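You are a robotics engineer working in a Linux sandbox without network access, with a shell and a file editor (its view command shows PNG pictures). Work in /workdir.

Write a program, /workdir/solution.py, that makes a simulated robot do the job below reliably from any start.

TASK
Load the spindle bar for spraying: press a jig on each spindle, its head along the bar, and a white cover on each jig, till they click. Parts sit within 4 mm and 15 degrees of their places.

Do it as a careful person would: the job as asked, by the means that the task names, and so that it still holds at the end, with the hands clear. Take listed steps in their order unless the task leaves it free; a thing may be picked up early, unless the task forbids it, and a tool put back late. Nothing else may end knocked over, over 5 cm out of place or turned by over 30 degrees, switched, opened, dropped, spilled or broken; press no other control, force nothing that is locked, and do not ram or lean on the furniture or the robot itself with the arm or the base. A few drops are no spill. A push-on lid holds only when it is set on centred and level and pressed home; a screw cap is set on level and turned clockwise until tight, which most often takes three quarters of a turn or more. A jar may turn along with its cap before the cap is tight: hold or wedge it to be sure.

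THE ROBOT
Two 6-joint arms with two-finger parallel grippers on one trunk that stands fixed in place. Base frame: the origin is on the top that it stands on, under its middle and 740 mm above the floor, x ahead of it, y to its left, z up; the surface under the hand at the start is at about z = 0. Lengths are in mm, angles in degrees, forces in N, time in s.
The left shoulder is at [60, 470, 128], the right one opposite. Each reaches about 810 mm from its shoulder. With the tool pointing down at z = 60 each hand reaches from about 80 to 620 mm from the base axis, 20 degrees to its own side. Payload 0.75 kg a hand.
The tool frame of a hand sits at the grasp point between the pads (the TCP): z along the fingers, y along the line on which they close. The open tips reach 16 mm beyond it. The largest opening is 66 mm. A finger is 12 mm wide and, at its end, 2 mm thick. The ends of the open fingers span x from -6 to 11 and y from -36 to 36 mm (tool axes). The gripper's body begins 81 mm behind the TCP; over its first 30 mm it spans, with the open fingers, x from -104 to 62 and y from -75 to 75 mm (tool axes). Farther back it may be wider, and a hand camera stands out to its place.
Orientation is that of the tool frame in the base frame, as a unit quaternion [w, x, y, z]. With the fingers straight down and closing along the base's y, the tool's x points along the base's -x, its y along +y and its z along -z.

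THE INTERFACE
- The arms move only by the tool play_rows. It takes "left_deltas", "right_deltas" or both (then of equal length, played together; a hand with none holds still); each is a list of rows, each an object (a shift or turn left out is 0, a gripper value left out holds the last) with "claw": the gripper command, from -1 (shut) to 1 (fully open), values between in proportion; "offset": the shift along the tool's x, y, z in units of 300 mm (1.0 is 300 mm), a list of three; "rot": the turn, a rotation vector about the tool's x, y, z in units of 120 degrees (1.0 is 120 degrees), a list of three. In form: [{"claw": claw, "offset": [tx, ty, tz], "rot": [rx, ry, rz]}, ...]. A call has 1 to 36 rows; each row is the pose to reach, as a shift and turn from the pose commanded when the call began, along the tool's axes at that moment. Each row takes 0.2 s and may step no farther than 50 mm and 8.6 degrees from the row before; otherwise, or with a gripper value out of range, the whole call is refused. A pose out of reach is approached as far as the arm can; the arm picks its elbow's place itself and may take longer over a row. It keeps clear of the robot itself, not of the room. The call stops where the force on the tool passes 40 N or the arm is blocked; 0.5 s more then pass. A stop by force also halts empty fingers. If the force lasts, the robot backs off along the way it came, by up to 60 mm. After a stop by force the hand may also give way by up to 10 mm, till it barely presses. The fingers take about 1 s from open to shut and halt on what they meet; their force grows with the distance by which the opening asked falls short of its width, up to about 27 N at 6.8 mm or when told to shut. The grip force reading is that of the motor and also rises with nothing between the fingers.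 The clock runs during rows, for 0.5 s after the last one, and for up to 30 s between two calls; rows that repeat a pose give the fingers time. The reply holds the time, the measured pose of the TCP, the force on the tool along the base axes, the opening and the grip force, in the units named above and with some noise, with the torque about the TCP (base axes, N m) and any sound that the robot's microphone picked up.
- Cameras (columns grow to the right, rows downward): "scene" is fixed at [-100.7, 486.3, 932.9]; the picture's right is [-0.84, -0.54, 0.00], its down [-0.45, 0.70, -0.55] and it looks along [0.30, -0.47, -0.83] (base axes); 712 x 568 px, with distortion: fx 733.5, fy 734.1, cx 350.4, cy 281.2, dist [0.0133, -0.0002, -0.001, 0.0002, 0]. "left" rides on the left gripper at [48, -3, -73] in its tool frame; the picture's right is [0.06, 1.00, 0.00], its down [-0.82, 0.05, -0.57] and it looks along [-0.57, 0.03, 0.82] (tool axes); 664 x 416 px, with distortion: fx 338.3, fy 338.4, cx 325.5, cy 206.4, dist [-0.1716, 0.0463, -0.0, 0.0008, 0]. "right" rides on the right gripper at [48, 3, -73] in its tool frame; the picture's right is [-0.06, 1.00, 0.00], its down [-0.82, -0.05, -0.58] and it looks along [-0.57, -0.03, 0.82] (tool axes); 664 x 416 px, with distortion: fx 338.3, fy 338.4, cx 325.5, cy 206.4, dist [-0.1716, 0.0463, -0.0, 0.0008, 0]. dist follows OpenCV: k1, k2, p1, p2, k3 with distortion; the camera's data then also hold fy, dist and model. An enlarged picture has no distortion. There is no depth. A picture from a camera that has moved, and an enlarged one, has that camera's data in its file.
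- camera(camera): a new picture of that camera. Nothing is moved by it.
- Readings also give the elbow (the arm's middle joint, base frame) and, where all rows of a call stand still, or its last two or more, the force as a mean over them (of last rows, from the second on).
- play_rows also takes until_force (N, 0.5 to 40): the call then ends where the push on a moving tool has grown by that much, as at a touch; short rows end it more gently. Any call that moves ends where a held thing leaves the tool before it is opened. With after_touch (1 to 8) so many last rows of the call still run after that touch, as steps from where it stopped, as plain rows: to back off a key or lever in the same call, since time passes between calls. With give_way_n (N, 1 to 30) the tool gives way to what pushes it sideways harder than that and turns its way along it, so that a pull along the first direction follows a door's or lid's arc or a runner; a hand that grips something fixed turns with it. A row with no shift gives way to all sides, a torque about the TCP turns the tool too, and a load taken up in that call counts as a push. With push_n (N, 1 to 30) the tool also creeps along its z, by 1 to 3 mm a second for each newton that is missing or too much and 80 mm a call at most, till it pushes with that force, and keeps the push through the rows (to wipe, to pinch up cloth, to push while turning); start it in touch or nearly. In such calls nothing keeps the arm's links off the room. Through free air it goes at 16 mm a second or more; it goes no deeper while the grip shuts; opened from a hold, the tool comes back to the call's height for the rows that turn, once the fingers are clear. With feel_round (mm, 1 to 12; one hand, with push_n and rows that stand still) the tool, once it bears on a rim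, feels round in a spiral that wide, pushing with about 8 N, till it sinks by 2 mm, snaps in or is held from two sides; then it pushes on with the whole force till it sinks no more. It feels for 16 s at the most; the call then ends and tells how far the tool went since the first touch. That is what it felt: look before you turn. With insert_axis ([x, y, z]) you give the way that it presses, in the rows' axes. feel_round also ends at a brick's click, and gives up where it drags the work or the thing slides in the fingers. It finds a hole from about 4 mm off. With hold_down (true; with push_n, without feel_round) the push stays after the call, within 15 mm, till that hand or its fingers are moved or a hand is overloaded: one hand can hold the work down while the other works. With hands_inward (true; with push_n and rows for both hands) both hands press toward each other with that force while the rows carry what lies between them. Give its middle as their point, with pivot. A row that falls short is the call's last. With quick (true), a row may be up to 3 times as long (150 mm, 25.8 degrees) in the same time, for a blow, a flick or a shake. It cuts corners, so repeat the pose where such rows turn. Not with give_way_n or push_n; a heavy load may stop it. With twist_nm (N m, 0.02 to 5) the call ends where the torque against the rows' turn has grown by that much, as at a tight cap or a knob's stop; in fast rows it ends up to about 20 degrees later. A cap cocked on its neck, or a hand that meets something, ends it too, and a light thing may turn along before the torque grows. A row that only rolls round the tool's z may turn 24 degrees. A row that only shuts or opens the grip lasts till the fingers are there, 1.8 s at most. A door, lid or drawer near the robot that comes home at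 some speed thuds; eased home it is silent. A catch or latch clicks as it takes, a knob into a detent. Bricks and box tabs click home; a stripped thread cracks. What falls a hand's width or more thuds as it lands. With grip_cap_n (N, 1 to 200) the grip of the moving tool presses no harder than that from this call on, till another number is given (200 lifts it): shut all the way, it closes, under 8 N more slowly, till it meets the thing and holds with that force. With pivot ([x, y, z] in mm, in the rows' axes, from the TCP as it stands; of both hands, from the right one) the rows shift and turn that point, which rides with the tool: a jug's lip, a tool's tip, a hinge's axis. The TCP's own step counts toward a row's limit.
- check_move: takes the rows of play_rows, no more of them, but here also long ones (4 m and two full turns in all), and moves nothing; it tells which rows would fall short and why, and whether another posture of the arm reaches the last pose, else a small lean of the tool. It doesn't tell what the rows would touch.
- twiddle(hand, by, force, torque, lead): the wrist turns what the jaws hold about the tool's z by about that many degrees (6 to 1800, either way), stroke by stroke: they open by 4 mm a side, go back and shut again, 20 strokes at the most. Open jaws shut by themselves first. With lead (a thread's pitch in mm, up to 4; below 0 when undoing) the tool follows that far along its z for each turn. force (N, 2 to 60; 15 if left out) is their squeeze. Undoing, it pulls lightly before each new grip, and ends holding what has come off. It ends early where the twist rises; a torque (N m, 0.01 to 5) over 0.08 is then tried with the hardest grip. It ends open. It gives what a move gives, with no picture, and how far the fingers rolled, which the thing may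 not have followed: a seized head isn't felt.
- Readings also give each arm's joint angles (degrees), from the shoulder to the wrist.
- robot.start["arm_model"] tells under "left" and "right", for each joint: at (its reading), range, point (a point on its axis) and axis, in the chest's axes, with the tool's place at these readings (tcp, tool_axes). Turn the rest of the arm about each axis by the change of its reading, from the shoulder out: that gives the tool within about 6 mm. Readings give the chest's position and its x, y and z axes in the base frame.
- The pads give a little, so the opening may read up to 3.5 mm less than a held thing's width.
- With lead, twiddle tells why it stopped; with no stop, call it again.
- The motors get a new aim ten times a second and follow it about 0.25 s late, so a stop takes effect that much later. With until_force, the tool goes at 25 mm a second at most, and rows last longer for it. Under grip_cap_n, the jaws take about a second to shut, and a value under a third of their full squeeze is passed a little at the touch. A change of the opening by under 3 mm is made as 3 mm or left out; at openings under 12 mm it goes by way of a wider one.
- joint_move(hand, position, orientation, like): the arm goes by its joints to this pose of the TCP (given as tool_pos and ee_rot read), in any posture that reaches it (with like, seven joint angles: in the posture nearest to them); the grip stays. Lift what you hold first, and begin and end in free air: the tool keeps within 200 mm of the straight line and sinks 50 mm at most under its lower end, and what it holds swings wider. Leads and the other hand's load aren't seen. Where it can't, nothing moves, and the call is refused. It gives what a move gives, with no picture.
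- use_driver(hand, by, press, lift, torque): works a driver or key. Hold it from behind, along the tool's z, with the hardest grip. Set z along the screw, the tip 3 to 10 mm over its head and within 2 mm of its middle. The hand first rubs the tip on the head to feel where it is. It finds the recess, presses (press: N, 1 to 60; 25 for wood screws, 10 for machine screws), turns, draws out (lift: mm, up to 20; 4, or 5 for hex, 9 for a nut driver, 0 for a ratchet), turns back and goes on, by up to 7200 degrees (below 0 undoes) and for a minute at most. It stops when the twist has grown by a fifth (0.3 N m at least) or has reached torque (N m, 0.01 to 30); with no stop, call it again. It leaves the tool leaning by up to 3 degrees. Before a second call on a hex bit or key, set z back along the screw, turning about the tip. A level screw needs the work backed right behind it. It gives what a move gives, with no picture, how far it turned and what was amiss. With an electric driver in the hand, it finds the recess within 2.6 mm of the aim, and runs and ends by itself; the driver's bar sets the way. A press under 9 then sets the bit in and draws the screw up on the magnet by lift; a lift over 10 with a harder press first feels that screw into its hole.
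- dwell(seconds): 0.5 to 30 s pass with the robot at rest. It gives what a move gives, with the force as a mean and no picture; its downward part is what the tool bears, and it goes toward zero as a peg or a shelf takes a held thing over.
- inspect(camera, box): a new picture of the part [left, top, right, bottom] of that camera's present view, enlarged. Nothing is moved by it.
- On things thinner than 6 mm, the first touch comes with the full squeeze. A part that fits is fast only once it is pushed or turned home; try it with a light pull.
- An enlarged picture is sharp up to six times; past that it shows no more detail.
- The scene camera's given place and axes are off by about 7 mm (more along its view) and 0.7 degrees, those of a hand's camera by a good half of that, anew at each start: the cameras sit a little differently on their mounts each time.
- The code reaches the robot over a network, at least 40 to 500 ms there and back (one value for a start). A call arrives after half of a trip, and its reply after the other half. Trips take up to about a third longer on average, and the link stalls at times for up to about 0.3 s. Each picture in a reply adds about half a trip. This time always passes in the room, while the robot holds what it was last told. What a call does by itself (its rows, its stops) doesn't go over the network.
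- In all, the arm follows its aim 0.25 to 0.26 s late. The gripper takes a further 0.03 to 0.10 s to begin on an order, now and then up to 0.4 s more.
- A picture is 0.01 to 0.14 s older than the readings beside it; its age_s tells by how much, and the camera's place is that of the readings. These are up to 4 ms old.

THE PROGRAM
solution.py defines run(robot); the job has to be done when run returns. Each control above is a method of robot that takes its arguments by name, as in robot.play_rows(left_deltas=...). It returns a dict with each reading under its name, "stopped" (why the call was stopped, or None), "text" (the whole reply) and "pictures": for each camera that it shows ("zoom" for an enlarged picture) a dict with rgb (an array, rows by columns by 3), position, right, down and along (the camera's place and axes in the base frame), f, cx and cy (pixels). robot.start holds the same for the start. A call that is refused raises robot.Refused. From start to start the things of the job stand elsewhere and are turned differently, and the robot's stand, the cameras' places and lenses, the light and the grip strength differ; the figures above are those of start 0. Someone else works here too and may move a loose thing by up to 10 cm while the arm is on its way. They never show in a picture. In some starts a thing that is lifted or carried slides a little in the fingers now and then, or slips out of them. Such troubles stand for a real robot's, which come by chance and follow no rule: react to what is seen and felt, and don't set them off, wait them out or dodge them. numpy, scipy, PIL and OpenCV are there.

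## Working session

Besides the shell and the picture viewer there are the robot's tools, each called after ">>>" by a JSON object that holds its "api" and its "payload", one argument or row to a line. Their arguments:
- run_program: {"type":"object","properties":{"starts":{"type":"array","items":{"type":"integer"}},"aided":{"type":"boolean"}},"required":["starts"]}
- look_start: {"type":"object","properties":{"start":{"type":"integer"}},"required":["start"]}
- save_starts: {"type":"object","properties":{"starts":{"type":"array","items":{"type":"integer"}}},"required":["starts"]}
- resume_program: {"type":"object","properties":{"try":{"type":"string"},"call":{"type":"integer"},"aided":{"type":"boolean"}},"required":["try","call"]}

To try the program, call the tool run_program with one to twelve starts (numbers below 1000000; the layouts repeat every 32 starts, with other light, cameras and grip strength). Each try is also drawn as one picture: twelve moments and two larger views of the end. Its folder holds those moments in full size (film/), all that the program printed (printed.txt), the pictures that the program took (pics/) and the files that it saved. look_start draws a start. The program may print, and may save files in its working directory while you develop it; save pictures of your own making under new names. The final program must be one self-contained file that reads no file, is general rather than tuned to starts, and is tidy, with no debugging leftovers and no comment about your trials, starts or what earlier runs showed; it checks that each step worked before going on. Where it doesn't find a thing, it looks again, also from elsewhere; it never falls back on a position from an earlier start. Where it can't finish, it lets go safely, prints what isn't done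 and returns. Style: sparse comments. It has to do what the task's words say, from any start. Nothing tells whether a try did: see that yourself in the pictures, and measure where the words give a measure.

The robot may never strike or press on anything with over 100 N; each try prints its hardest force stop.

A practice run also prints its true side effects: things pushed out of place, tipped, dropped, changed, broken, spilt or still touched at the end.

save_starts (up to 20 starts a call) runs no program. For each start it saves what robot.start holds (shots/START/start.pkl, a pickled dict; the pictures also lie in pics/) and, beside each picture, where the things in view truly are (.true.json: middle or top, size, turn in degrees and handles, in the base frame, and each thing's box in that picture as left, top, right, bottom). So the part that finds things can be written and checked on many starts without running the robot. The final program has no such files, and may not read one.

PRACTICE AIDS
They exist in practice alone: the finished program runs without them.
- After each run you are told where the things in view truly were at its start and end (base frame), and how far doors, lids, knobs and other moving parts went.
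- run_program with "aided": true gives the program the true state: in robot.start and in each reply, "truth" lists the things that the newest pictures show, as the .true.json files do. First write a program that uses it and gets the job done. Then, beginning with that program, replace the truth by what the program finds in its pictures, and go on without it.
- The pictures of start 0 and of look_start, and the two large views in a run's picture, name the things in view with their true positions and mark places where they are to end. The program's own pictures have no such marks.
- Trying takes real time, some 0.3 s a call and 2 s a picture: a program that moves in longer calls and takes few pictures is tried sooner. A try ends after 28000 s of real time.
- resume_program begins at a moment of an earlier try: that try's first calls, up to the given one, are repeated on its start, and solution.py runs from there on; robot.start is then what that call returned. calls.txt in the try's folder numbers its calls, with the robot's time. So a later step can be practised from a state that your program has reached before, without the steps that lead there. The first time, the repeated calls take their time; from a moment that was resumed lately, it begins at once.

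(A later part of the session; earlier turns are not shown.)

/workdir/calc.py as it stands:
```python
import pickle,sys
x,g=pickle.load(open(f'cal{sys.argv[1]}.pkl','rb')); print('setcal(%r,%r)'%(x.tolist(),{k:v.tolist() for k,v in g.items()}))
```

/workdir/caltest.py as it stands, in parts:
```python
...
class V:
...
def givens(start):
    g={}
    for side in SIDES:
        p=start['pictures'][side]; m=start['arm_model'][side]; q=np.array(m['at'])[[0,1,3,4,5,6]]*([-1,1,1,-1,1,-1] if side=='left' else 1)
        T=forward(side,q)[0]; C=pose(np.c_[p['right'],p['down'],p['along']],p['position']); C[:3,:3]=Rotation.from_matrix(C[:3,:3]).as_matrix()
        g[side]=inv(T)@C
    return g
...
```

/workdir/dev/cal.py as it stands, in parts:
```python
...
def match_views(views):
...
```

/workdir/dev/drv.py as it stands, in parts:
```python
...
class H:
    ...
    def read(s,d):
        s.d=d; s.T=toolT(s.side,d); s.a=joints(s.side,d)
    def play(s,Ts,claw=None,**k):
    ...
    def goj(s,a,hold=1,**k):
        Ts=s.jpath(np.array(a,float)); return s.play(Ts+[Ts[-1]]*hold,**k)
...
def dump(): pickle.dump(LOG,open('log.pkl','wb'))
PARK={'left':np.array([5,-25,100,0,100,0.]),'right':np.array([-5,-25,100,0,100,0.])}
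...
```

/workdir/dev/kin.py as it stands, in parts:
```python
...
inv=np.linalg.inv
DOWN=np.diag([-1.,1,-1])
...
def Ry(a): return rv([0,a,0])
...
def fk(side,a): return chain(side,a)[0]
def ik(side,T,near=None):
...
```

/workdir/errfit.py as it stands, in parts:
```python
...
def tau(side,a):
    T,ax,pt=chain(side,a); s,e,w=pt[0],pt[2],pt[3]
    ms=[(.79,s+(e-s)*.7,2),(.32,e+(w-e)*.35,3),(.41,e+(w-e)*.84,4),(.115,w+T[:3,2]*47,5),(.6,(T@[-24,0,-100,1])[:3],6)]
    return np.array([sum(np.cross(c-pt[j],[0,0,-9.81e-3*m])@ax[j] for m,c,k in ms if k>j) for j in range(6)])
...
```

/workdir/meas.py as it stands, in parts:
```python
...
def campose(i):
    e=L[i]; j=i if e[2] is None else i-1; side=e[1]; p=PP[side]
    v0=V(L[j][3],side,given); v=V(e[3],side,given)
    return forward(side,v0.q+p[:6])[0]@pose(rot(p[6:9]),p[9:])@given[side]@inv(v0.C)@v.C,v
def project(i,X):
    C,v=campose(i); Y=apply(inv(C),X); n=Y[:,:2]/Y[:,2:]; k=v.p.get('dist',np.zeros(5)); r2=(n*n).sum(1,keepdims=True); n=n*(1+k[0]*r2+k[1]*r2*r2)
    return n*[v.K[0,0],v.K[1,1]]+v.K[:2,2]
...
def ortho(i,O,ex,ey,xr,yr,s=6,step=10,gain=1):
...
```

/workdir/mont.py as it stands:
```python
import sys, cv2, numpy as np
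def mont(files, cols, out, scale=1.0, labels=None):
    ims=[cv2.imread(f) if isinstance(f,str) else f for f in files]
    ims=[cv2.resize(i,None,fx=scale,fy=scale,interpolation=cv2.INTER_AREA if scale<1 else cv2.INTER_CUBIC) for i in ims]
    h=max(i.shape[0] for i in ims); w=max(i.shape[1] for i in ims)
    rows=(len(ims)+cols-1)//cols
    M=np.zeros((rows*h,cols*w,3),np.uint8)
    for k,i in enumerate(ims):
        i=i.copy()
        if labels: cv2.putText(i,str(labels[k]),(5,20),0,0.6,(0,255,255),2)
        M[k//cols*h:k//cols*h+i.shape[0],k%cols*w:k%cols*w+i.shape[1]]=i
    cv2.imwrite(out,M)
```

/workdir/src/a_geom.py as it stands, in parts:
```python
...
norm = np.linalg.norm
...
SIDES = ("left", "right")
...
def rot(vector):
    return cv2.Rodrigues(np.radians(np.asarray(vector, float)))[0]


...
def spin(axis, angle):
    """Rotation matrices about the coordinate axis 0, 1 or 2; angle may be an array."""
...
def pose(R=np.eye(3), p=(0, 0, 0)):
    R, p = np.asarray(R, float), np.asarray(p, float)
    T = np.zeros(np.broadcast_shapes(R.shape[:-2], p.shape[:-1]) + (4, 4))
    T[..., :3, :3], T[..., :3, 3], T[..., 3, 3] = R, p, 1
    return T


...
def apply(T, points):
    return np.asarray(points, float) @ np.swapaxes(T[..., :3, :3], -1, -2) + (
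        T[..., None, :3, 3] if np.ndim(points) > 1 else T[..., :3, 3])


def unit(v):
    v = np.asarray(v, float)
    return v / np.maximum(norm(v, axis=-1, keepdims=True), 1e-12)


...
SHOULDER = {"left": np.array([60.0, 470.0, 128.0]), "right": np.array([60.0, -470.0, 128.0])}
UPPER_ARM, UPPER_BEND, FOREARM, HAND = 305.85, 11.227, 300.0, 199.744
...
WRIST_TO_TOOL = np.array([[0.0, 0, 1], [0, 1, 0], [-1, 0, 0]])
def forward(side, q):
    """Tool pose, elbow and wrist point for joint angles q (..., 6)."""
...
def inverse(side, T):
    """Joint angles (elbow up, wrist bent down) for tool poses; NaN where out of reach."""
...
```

View /workdir/v/a.png

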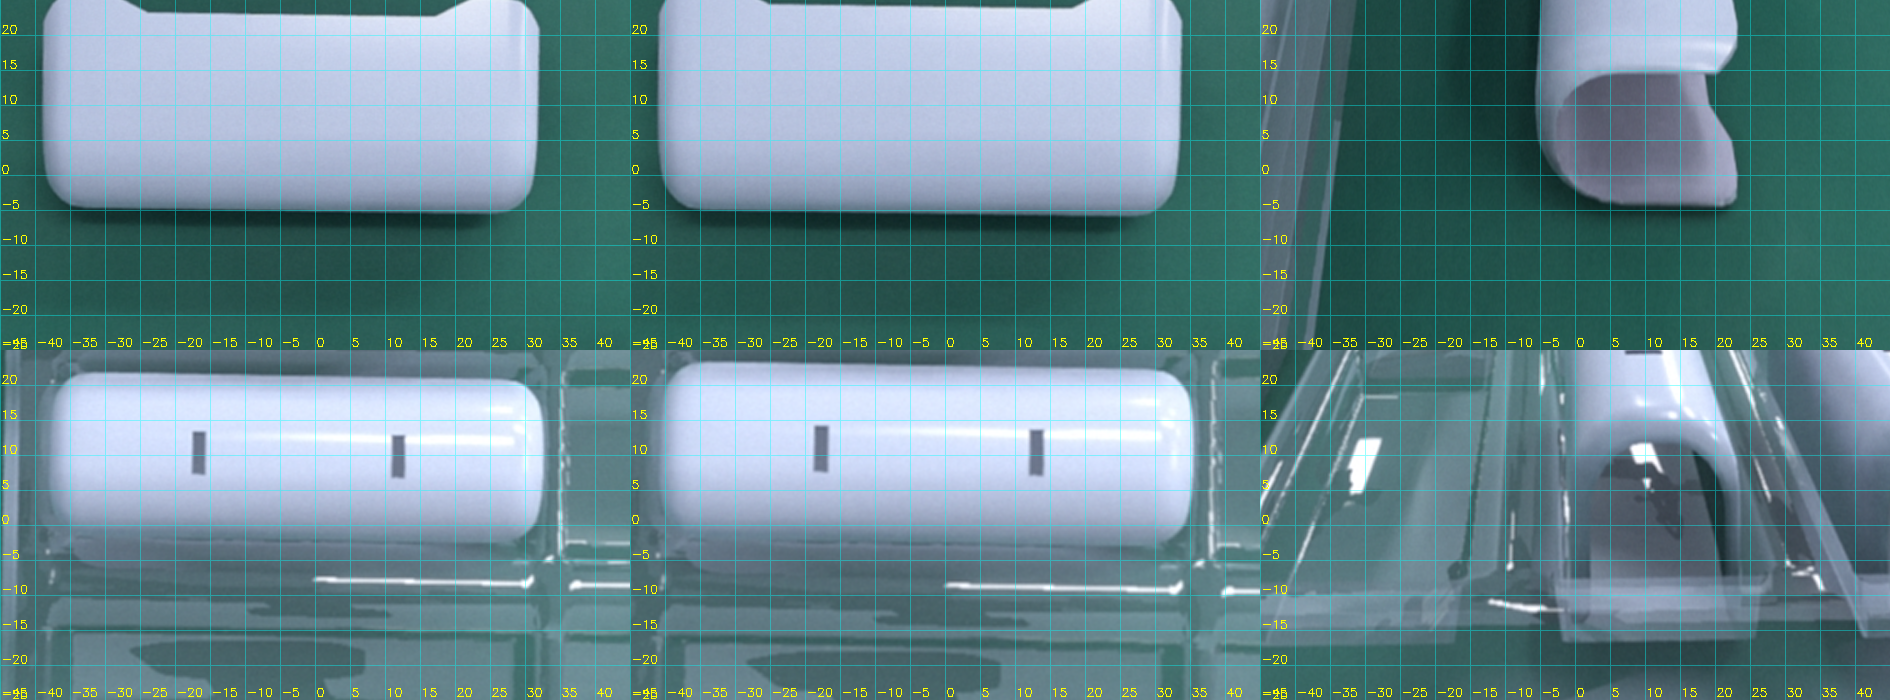

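```bash
cd /workdir; cat > t.py <<'E'
exec(open('caltest.py').read().split("if __name__")[0])
import os
def fwd(side,q,e):
    q=np.asarray(q,float); swing=spin(2,q[...,0])
    elbow=(UPPER_ARM+e[0])*(swing@spin(1,q[...,1]+UPPER_BEND))[...,2]
    R=swing@spin(1,q[...,1]+q[...,2]-90); wrist=elbow+(FOREARM+e[1])*R[...,0]
    R=R@spin(0,q[...,3])@spin(1,q[...,4])@spin(0,q[...,5])
    return pose(rot([e[5],e[6],0]),SHOULDER[side]+e[2:5])@pose(R@WRIST_TO_TOOL,wrist+HAND*R[...,0])
from errfit import tau
for st in (0,2):
    given=givens(pickle.load(open(f'shots/{st}/start.pkl','rb')))
    L=[e for e in pickle.load(open(f'runs/005_start{st}/log.pkl','rb')) if e[0]=='pic']
    views=[V(e[3],e[1],given) for e in L]
    if not os.path.exists(f'm{st}.npy'): np.save(f'm{st}.npy',match_views(views))
    matches=np.load(f'm{st}.npy')[::3]; x0=pickle.load(open(f'cal{st}.pkl','rb'))[0]
    i,j=matches[:,:2].astype(int).T; q=np.array([v.q for v in views]); sides=np.array([v.side for v in views]); TA=np.array([tau(v.side,v.q) for v in views])
    base=[.6,.6,.6,3,3,3,.3,.3,.3,3,3,3]; z=1e-4
    for name,ext in dict(plain=[z]*17,base=[z,z,10,10,10,1,1]+[z]*10,links=[3,3]+[z]*15,intr=[z]*7+[2,2,2,2]+[z]*6,flex=[z]*11+[1]*6,all=[3,3,10,10,10,1,1,2,2,2,2]+[1]*6).items():
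        spread=np.tile(base+ext,2)
        def residuals(x):
            C=np.zeros((len(views),4,4)); I=np.zeros((len(views),4))
            for side,p in zip(SIDES,x.reshape(2,-1)):
                C[sides==side]=fwd(side,q[sides==side]+p[:6]+p[23:]*TA[sides==side],p[12:19])@pose(rot(p[6:9]),p[9:12])@given[side]; I[sides==side]=p[19:23]
            def fix(r,k):
                n=r[:,:2]/r[:,2:]; n=n*(1+I[k,:1]/100+I[k,3:]/100*(n*n).sum(1,keepdims=True))+I[k,1:3]/338; return unit(np.c_[n,np.ones(len(n))])
            a=np.einsum("nij,nj->ni",C[i,:3,:3],fix(matches[:,2:5],i)); b=np.einsum("nij,nj->ni",C[j,:3,:3],fix(matches[:,5:8],j))
            B=unit(C[j,:3,3]-C[i,:3,3]); na,nb=np.cross(B,a),np.cross(B,b)
            return 338*np.sum(na*b,1)/np.sqrt(np.sum(na*na+nb*nb,1))
        x=np.c_[x0.reshape(2,12),np.zeros((2,17))].ravel()
        for it in range(8):
            r=residuals(x)
            if it==0: J=np.stack([residuals(x+1e-3*e)-r if s>1e-3 else 0*r for e,s in zip(np.eye(len(x)),spread)],1)/1e-3
            w=1/(1+(r/.5)**2)**1.5/1.5**2; H=J.T@(J*w[:,None])+np.diag(spread**-2.); x-=np.linalg.solve(H,J.T@(w*r)+x/spread**2)
        print(st,name,np.round(np.percentile(abs(r),[30,50,70]),4)*100)
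        for p in x.reshape(2,-1): print('    ',p[:12],p[12:][np.array(ext)>1e-3])
E
python3 t.py
```

```text
0 plain [10.81 20.39 36.69]
     [-0.69  0.29 -0.26  1.67  0.23  1.8   0.05 -0.19  0.02  2.63 -4.37 -0.06] []
     [ 0.5   0.26 -0.04 -1.21  0.13  4.42 -0.04 -0.08  0.04  3.78 -0.61 -5.54] []
0 base [ 9.7  17.98 33.02]
     [-0.46  0.11 -0.24  1.68  0.26  1.81  0.05 -0.2   0.02  2.7  -4.39 -0.07] [-0.54 -1.44 -0.09  0.06  0.25]
     [ 0.43  0.55 -0.07 -1.18  0.12  4.44 -0.03 -0.08  0.04  3.73 -0.56 -5.71] [ 0.54  1.43  0.1  -0.04 -0.25]
0 links [10.45 19.56 34.92]
     [-0.58  0.36 -0.28  1.67  0.25  1.81  0.05 -0.19  0.02  2.7  -4.41  0.31] [0.63 1.2 ]
     [ 0.35  0.36 -0.03 -1.2   0.11  4.41 -0.04 -0.08  0.04  3.9  -0.63 -5.44] [0.84 0.35]
0 intr [10.41 19.34 35.4 ]
     [-0.7   0.3  -0.27  1.67  0.24  1.83  0.08 -0.2   0.02  3.05 -4.8  -0.62] [-0.22  0.59  0.04 -0.03]
     [ 0.5   0.24 -0.01 -1.2   0.12  4.45 -0.02 -0.03  0.04  3.11 -0.76 -4.59] [0.35 0.28 0.24 0.15]
0 flex [10.02 18.6  34.27]
     [-0.72  0.31 -0.17  1.69  0.25  1.79  0.05 -0.18  0.02  2.65 -4.44 -0.03] [ 0.   -0.   -0.03  0.08  0.03 -0.11]
     [ 0.49  0.28 -0.1  -1.18  0.14  4.43 -0.03 -0.08  0.04  3.81 -0.61 -5.99] [ 0.    0.    0.02 -0.16 -0.12 -0.27]
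0 all [ 9.34 17.29 32.34]
     [-0.46  0.11 -0.13  1.69  0.26  1.83  0.08 -0.15  0.02  2.66 -4.66  0.39] [ 0.39  0.3  -0.61 -1.14  0.1   0.06  0.24  0.06  0.47  0.39  0.09  0.    0.   -0.02  0.01 -0.02 -0.11]
     [ 0.42  0.44 -0.09 -1.18  0.11  4.45 -0.02 -0.05  0.04  3.58 -0.72 -5.32] [ 0.25  0.18  0.62  1.13 -0.09 -0.07 -0.24  0.1   0.26  0.08  0.06  0.    0.    0.02 -0.01 -0.04 -0.02]
2 plain [14.6  27.22 49.11]
     [ 0.37 -0.13 -0.25 -2.73  1.32 -0.24 -0.39 -0.42 -0.    2.92  3.29  0.  ] []
     [ 0.21  0.32 -0.43 -2.65  4.56  2.29 -0.2  -0.12  0.02  2.47  0.89  0.33] []
2 base [13.94 26.57 47.78]
     [ 0.02  0.04 -0.26 -2.74  1.3  -0.24 -0.39 -0.42 -0.    2.9   3.31  0.06] [ 1.97  1.11  0.93 -0.15 -0.03]
     [ 0.1   0.12 -0.42 -2.68  4.56  2.28 -0.19 -0.12  0.02  2.51  0.88  0.45] [-1.97 -1.1  -0.93 -0.01  0.03]
2 links [14.71 27.04 48.29]
     [ 0.3  -0.18 -0.24 -2.73  1.31 -0.24 -0.39 -0.42 -0.    2.86  3.29 -0.31] [-0.69 -0.93]
     [ 0.35  0.26 -0.43 -2.66  4.57  2.31 -0.2  -0.13  0.02  2.38  0.9   0.29] [-0.56 -0.12]
2 intr [13.53 25.45 46.02]
     [ 0.39 -0.14 -0.22 -2.73  1.31 -0.22 -0.33 -0.31 -0.    2.66  3.03  1.17] [0.29 0.56 0.95 0.04]
     [ 0.22  0.33 -0.43 -2.68  4.52  2.38 -0.09 -0.25  0.02  3.45  0.22 -0.94] [-0.53  1.41 -0.72 -0.28]
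2 flex [13.4  25.06 45.43]
     [ 0.42 -0.23 -0.2  -2.73  1.3  -0.21 -0.38 -0.41 -0.    2.94  3.42 -0.25] [ 0.    0.01  0.01 -0.12 -0.1  -0.18]
     [ 0.22  0.62 -0.83 -2.66  4.61  2.3  -0.18 -0.16  0.02  2.73  0.77  0.14] [ 0.   -0.03  0.06 -0.07 -0.29  0.34]
2 all [12.51 23.44 43.15]
     [ 0.01 -0.03 -0.28 -2.73  1.3  -0.21 -0.33 -0.34 -0.    2.96  3.    0.4 ] [-0.52 -0.39  2.1   0.94  0.97 -0.06 -0.13  0.12  0.58  0.84  0.01  0.   -0.    0.01 -0.01 -0.05 -0.3 ]
     [ 0.12  0.17 -0.72 -2.67  4.64  2.33 -0.12 -0.27  0.02  3.02  0.44 -0.83] [-0.34  0.16 -2.1  -0.94 -0.96 -0.1   0.13 -0.21  0.63 -0.66 -0.11  0.   -0.02  0.05 -0.31 -0.36  0.05]
```

```bash
cd /workdir; cat > t.py <<'E'
exec(open('meas.py').read())
O=[e for e in pickle.load(open('runs/006_start2/log.pkl','rb')) if e[0]=='other']
ims=[]
for i,o in zip((77,81),(O[0],O[2])):
    T=forward('left',inverse('left',o[2])+PP['left'][:6])[0]; ex,ey,ez=T[:3,:3].T; print(apply(inv(T),campose(i)[0][:3,3]))
    ims.append(ortho(i,T[:3,3],ex if i==77 else ey,-ez,(-115,85) if i==77 else (-85,85),(-25,215),4,10,1.6))
cv2.imwrite('v/a.png',np.hstack(ims))
E
python3 t.py
```

```text
[  -0.64 -332.82  -95.33]
[332.31  -0.16 -94.06]
```

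View /workdir/v/a.png

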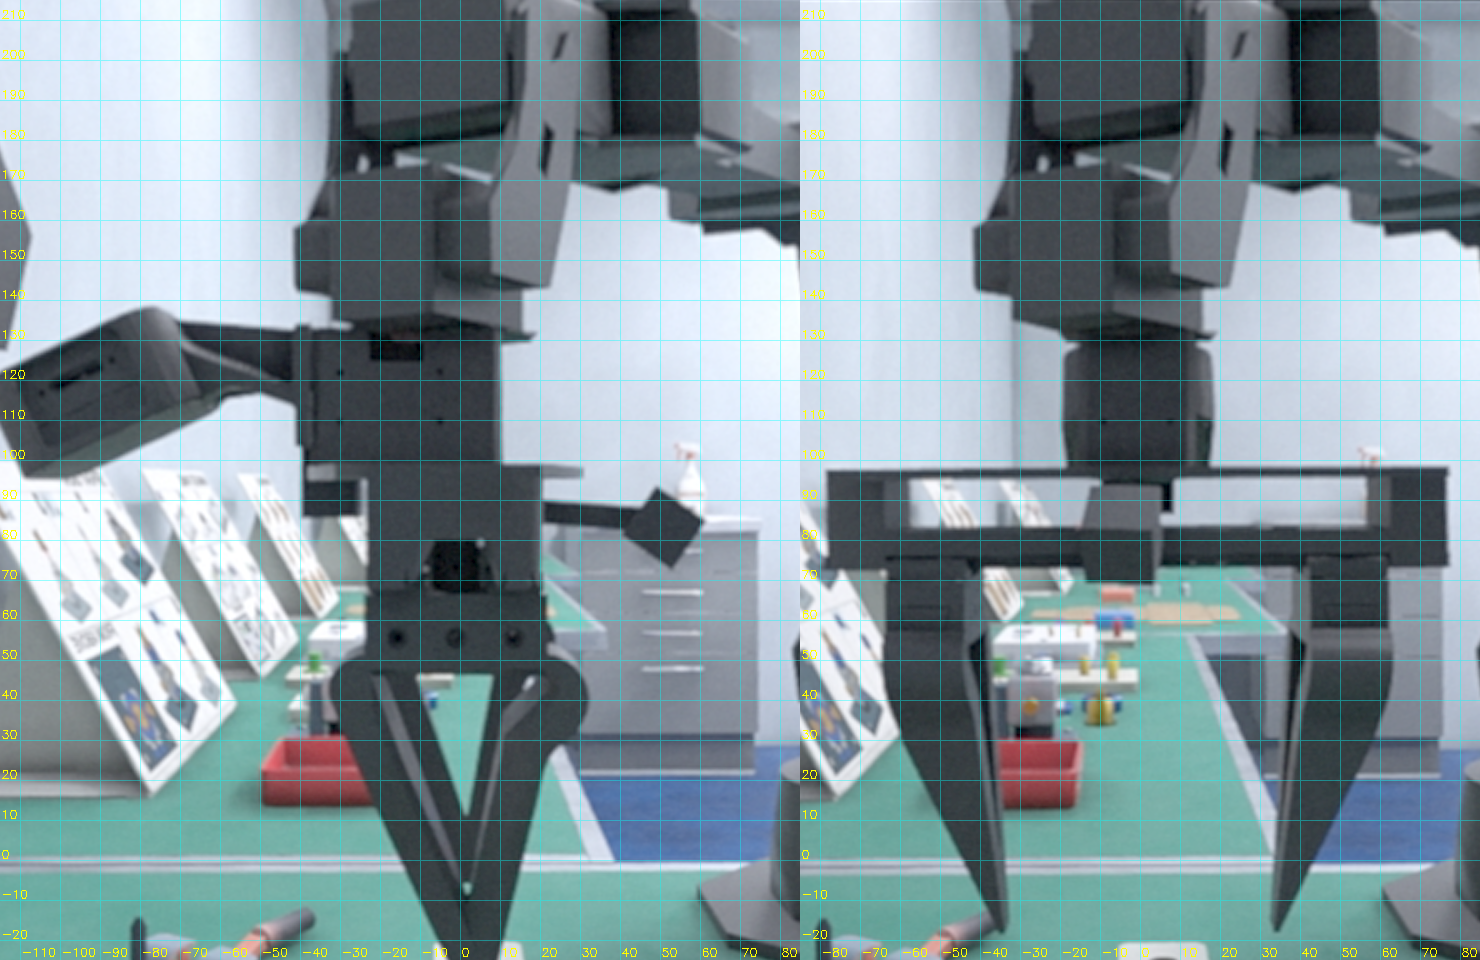

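```bash
cd /workdir
cat dev/kin.py dev/drv.py > solution.py; python3 calc.py 2 >> solution.py; cat >> solution.py <<'E'
def run(robot):
    np.set_printoptions(precision=1,suppress=True,linewidth=200)
    L=H(robot,'left'); R=H(robot,'right')
    R.goj(PARK['right'])
    T=pose(Ry(-60)@DOWN,[400,150,130]); L.goj(ik('left',T))
    def e(): return L.T[:3,3]-T[:3,3]
    print('arrive',e(),L.ca-L.a)
    for k in range(4): L.read(robot.dwell(seconds=1)); print('dwell',e(),L.ca-L.a,L.d['left_force'])
    for ax in range(3):
        out=[]
        for s in [1,2,3,4,5,6,5,4,3,2,1,0,-1,-2,-3,0]:
            C=T.copy(); C[ax,3]+=s; L.play([C]); out.append(e())
        print('axis',ax); print(np.array(out).T)
    rng=np.random.default_rng(0)
    for gain in (1,.6):
      for k in range(6):
        T=pose(Ry(-60*(k%2))@DOWN,np.array([370,200,150])+rng.uniform(-30,30,3)); L.goj(ik('left',T)); a=ik('left',T); out=[np.linalg.norm(e())]
        for i in range(7):
            L.play([fk('left',L.ca+gain*(a-ik('left',L.T)))]); out.append(np.linalg.norm(e()))
        print('gain',gain,np.array(out),a-L.a,L.ca-a)
    dump()
E
```

```text
(no output)
```

>>> {"api": "run_program", "payload": {
  "starts": [2]
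}}

```text
start 2: the program ran to its end; ended at 153 s after 150 calls; force stops 0; side effects: none; picture: runs/007_start2/film.png
truly, at the start (base frame, mm): clean jig middle [434.0, 204.0, 30.0], turned -95.0 degrees; clean jig middle [441.0, 358.0, 50.0], turned -149.0 degrees; clean jig middle [376.0, 35.0, 8.0], turned -162.0 degrees; clean jig middle [189.0, 19.0, 8.0], turned -26.0 degrees; clean jig middle [142.0, 289.0, 8.0], turned 62.0 degrees; clean jig middle [375.0, 124.0, 15.0], turned 134.0 degrees; bare cover middle [162.0, 57.0, 12.0], turned -122.0 degrees; bare cover middle [177.0, -88.0, 12.0], turned -101.0 degrees; bare cover middle [285.0, 12.0, 12.0], turned 94.0 degrees; bare cover middle [335.0, -194.0, 20.0], turned -86.0 degrees; bare cover middle [219.0, -227.0, 12.0], turned 84.0 degrees; bare cover middle [293.0, -197.0, 20.0], turned -86.0 degrees; supply blister tray middle [332.0, -153.0, 8.0], turned -86.0 degrees; leaflet middle [588.0, 62.0, 133.0], turned -86.0 degrees
truly, at the end (base frame, mm): clean jig middle [434.0, 204.0, 30.0], turned -95.0 degrees; clean jig middle [441.0, 358.0, 50.0], turned -149.0 degrees; clean jig middle [376.0, 35.0, 8.0], turned -162.0 degrees; clean jig middle [189.0, 19.0, 8.0], turned -26.0 degrees; clean jig middle [142.0, 289.0, 8.0], turned 62.0 degrees; clean jig middle [375.0, 124.0, 15.0], turned 134.0 degrees; bare cover middle [162.0, 57.0, 12.0], turned -122.0 degrees; bare cover middle [177.0, -88.0, 12.0], turned -101.0 degrees; bare cover middle [285.0, 12.0, 12.0], turned 94.0 degrees; bare cover middle [335.0, -194.0, 20.0], turned -86.0 degrees; bare cover middle [219.0, -227.0, 12.0], turned 84.0 degrees; bare cover middle [293.0, -197.0, 20.0],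 turned -86.0 degrees; leaflet middle [588.0, 62.0, 133.0], turned -86.0 degrees; supply blister tray middle [332.0, -153.0, 8.0], turned -86.0 degrees
arrive [ 2.7 -1.6  6.6] [-0.1  0.2  1.1  0.7 -0.4 -0.6]
dwell [ 2.6 -1.6  6.2] [-0.1  0.2  1.   0.7 -0.3 -0.6] [0.8, -0.5, 2.9]
dwell [ 2.6 -1.6  6.1] [-0.1  0.2  1.   0.7 -0.3 -0.6] [-0.2, -0.3, 1.0]
dwell [ 2.5 -1.5  5.8] [-0.1  0.2  0.9  0.7 -0.3 -0.6] [-0.5, -0.3, 1.6]
dwell [ 2.2 -2.3  5.1] [-0.1  0.2  0.9  0.7 -0.1 -0.6] [-0.3, -0.4, 1.2]
axis 0
[[ 2.2  2.5  2.5  2.6  3.7  4.3  4.7  4.6  4.4  4.3  3.   2.3  2.1  0.6 -0.6 -0.3]
 [-2.3 -2.4 -2.4 -2.3 -1.6 -1.6 -1.5 -1.5 -1.4 -1.3 -2.  -1.1 -1.1 -1.6 -0.8 -0.4]
 [ 5.   4.8  4.7  4.6  3.7  3.1  3.3  3.1  2.4  2.2  2.2  0.9  0.9  0.3 -1.1 -1.1]]
axis 1
[[-0.2 -0.2  0.9  0.4  0.2  0.1  0.1  0.1  0.2  0.3 -0.4 -0.3  0.1 -0.1  0.3  0.3]
 [-0.3 -0.3  0.3  1.4  2.2  3.9  3.9  4.   4.   3.5  2.2  2.1  2.   0.8 -0.9 -0.9]
 [-1.1 -1.1 -1.3 -2.5 -3.2 -4.3 -4.2 -4.2 -4.1 -3.5 -2.7 -2.6 -2.3 -1.2  0.8  0.9]]
axis 2
[[ 0.3  0.3  0.3  0.3  0.2  0.1  0.1  0.1  0.1  0.3  0.4  0.6  0.7  0.8  1.   0.9]
 [-0.9 -0.8 -0.6  0.   0.   0.2  0.2  0.2  0.2  0.2  0.1  0.   0.  -0.2 -0.6 -0.4]
 [ 0.8  0.8  0.6  0.2  0.2  0.1  0.2  0.3  0.4  0.9  1.   1.2  1.4  1.5  1.3  1. ]]
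gain 1 [1.9 1.4 1.1 1.3 2.1 1.9 0.3 0.6] [-0.   0.1 -0.1  0.1 -0.  -0. ] [-0.1 -1.1  0.4  0.2 -0.  -0.1]
gain 1 [2.  0.7 0.7 1.2 1.2 1.3 1.3 2.2] [ 0.1  0.3  0.  -0.2  0.   0.4] [ 0.1  0.1 -0.   0.5 -0.2 -0.4]
gain 1 [3.3 1.3 1.  2.1 1.9 1.1 1.2 1. ] [ 0.1 -0.2  0.1 -0.1 -0.2  0.1] [-0.2 -0.5  0.3  0.3 -0.2 -0.4]
gain 1 [4.6 0.8 0.8 1.9 2.7 3.4 0.8 1. ] [ 0.1 -0.2  0.1  0.4 -0.  -0.1] [-0.4  0.6 -0.5 -0.4  0.2  0.3]
gain 1 [2.8 0.7 0.6 1.6 3.3 4.1 3.4 2.2] [ 0.   0.1 -0.2  0.  -0.4 -0.2] [-0.3 -1.1 -0.1  0.3  0.2 -0.1]
gain 1 [1.9 0.3 0.2 1.3 0.4 1.2 1.5 0.8] [-0.1  0.1 -0.1  0.1  0.2 -0.2] [ 0.1 -0.2 -0.1 -0.2 -0.3  0.4]
gain 0.6 [3.3 2.  0.6 0.7 0.8 0.8 0.9 1. ] [-0.1 -0.2  0.1  0.1 -0.1 -0.2] [-0.1  0.6 -0.5  0.3  0.1 -0.2]
gain 0.6 [2.9 1.  0.5 0.9 0.9 0.7 0.8 0.7] [-0.   0.1 -0.2 -0.1  0.1  0.3] [ 0.2 -0.4  0.1  0.2 -0.3  0.2]
gain 0.6 [1.6 0.6 0.5 0.6 0.5 0.5 0.4 0.4] [ 0.  -0.1  0.1 -0.1 -0.1  0. ] [-0.1  0.3 -0.2  0.2 -0.   0. ]
gain 0.6 [4.1 2.4 0.6 0.5 0.4 2.2 1.8 1.7] [ 0.1  0.1 -0.   0.3 -0.5 -0.2] [-0.3 -0.4 -0.2  0.1  0.2  0.1]
gain 0.6 [2.2 1.8 1.5 0.5 1.1 1.2 1.2 1. ] [-0.  -0.1  0.1 -0.1  0.1  0.1] [-0.2  0.2 -0.   0.  -0.1 -0.1]
gain 0.6 [3.5 2.2 1.  1.1 1.1 1.8 1.4 1.3] [-0.1  0.2 -0.1  0.2 -0.1 -0. ] [-0.  -0.3 -0.4  0.1  0.1  0. ]
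```

```bash
cd /workdir; cat $(ls -d runs/*_start2 | tail -1)/printed.txt
```

```text
arrive [ 2.7 -1.6  6.6] [-0.1  0.2  1.1  0.7 -0.4 -0.6]
dwell [ 2.6 -1.6  6.2] [-0.1  0.2  1.   0.7 -0.3 -0.6] [0.8, -0.5, 2.9]
dwell [ 2.6 -1.6  6.1] [-0.1  0.2  1.   0.7 -0.3 -0.6] [-0.2, -0.3, 1.0]
dwell [ 2.5 -1.5  5.8] [-0.1  0.2  0.9  0.7 -0.3 -0.6] [-0.5, -0.3, 1.6]
dwell [ 2.2 -2.3  5.1] [-0.1  0.2  0.9  0.7 -0.1 -0.6] [-0.3, -0.4, 1.2]
axis 0
[[ 2.2  2.5  2.5  2.6  3.7  4.3  4.7  4.6  4.4  4.3  3.   2.3  2.1  0.6 -0.6 -0.3]
 [-2.3 -2.4 -2.4 -2.3 -1.6 -1.6 -1.5 -1.5 -1.4 -1.3 -2.  -1.1 -1.1 -1.6 -0.8 -0.4]
 [ 5.   4.8  4.7  4.6  3.7  3.1  3.3  3.1  2.4  2.2  2.2  0.9  0.9  0.3 -1.1 -1.1]]
axis 1
[[-0.2 -0.2  0.9  0.4  0.2  0.1  0.1  0.1  0.2  0.3 -0.4 -0.3  0.1 -0.1  0.3  0.3]
 [-0.3 -0.3  0.3  1.4  2.2  3.9  3.9  4.   4.   3.5  2.2  2.1  2.   0.8 -0.9 -0.9]
 [-1.1 -1.1 -1.3 -2.5 -3.2 -4.3 -4.2 -4.2 -4.1 -3.5 -2.7 -2.6 -2.3 -1.2  0.8  0.9]]
axis 2
[[ 0.3  0.3  0.3  0.3  0.2  0.1  0.1  0.1  0.1  0.3  0.4  0.6  0.7  0.8  1.   0.9]
 [-0.9 -0.8 -0.6  0.   0.   0.2  0.2  0.2  0.2  0.2  0.1  0.   0.  -0.2 -0.6 -0.4]
 [ 0.8  0.8  0.6  0.2  0.2  0.1  0.2  0.3  0.4  0.9  1.   1.2  1.4  1.5  1.3  1. ]]
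gain 1 [1.9 1.4 1.1 1.3 2.1 1.9 0.3 0.6] [-0.   0.1 -0.1  0.1 -0.  -0. ] [-0.1 -1.1  0.4  0.2 -0.  -0.1]
gain 1 [2.  0.7 0.7 1.2 1.2 1.3 1.3 2.2] [ 0.1  0.3  0.  -0.2  0.   0.4] [ 0.1  0.1 -0.   0.5 -0.2 -0.4]
gain 1 [3.3 1.3 1.  2.1 1.9 1.1 1.2 1. ] [ 0.1 -0.2  0.1 -0.1 -0.2  0.1] [-0.2 -0.5  0.3  0.3 -0.2 -0.4]
gain 1 [4.6 0.8 0.8 1.9 2.7 3.4 0.8 1. ] [ 0.1 -0.2  0.1  0.4 -0.  -0.1] [-0.4  0.6 -0.5 -0.4  0.2  0.3]
gain 1 [2.8 0.7 0.6 1.6 3.3 4.1 3.4 2.2] [ 0.   0.1 -0.2  0.  -0.4 -0.2] [-0.3 -1.1 -0.1  0.3  0.2 -0.1]
gain 1 [1.9 0.3 0.2 1.3 0.4 1.2 1.5 0.8] [-0.1  0.1 -0.1  0.1  0.2 -0.2] [ 0.1 -0.2 -0.1 -0.2 -0.3  0.4]
gain 0.6 [3.3 2.  0.6 0.7 0.8 0.8 0.9 1. ] [-0.1 -0.2  0.1  0.1 -0.1 -0.2] [-0.1  0.6 -0.5  0.3  0.1 -0.2]
gain 0.6 [2.9 1.  0.5 0.9 0.9 0.7 0.8 0.7] [-0.   0.1 -0.2 -0.1  0.1  0.3] [ 0.2 -0.4  0.1  0.2 -0.3  0.2]
gain 0.6 [1.6 0.6 0.5 0.6 0.5 0.5 0.4 0.4] [ 0.  -0.1  0.1 -0.1 -0.1  0. ] [-0.1  0.3 -0.2  0.2 -0.   0. ]
gain 0.6 [4.1 2.4 0.6 0.5 0.4 2.2 1.8 1.7] [ 0.1  0.1 -0.   0.3 -0.5 -0.2] [-0.3 -0.4 -0.2  0.1  0.2  0.1]
gain 0.6 [2.2 1.8 1.5 0.5 1.1 1.2 1.2 1. ] [-0.  -0.1  0.1 -0.1  0.1  0.1] [-0.2  0.2 -0.   0.  -0.1 -0.1]
gain 0.6 [3.5 2.2 1.  1.1 1.1 1.8 1.4 1.3] [-0.1  0.2 -0.1  0.2 -0.1 -0. ] [-0.  -0.3 -0.4  0.1  0.1  0. ]
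```

```bash
cd /workdir; df -h . | tail -1
cat > t.py <<'E'
exec(open('meas.py').read())
ims=[]
for i in (0,3):
    e=L[i]; print(e[7]); im=(255*(e[3]['rgb'][:,:,::-1]/255.)**(1/1.8)).astype(np.uint8); im=cv2.resize(im,None,fx=1.5,fy=1.5,interpolation=cv2.INTER_CUBIC)
    C,v=campose(i); T=forward('left',v.q+PP['left'][:6])[0]; h=float(e[7][4:])/2
    for sg in (-1,1):
        for z,x0,x1,y0,y1 in [(16,-3.5,8.5,0,2),(0,-10,12.5,0,9),(-20,-17.5,16.5,1,17),(-35,-24,21,2,22)]:
            P=project(i,apply(T,[[x0,sg*(h+y0),z],[x1,sg*(h+y0),z],[x1,sg*(h+y1),z],[x0,sg*(h+y1),z]]))
            cv2.polylines(im,[np.int32((P*1.5+.25)*16)],True,(0,0,255),1,cv2.LINE_AA,4)
    ims.append(im)
cv2.imwrite('v/a.png',np.hstack(ims))
E
python3 t.py
```

```text
/dev/vda        252G  1.9G   80G   3% /
fing65.9
fing17.0
```

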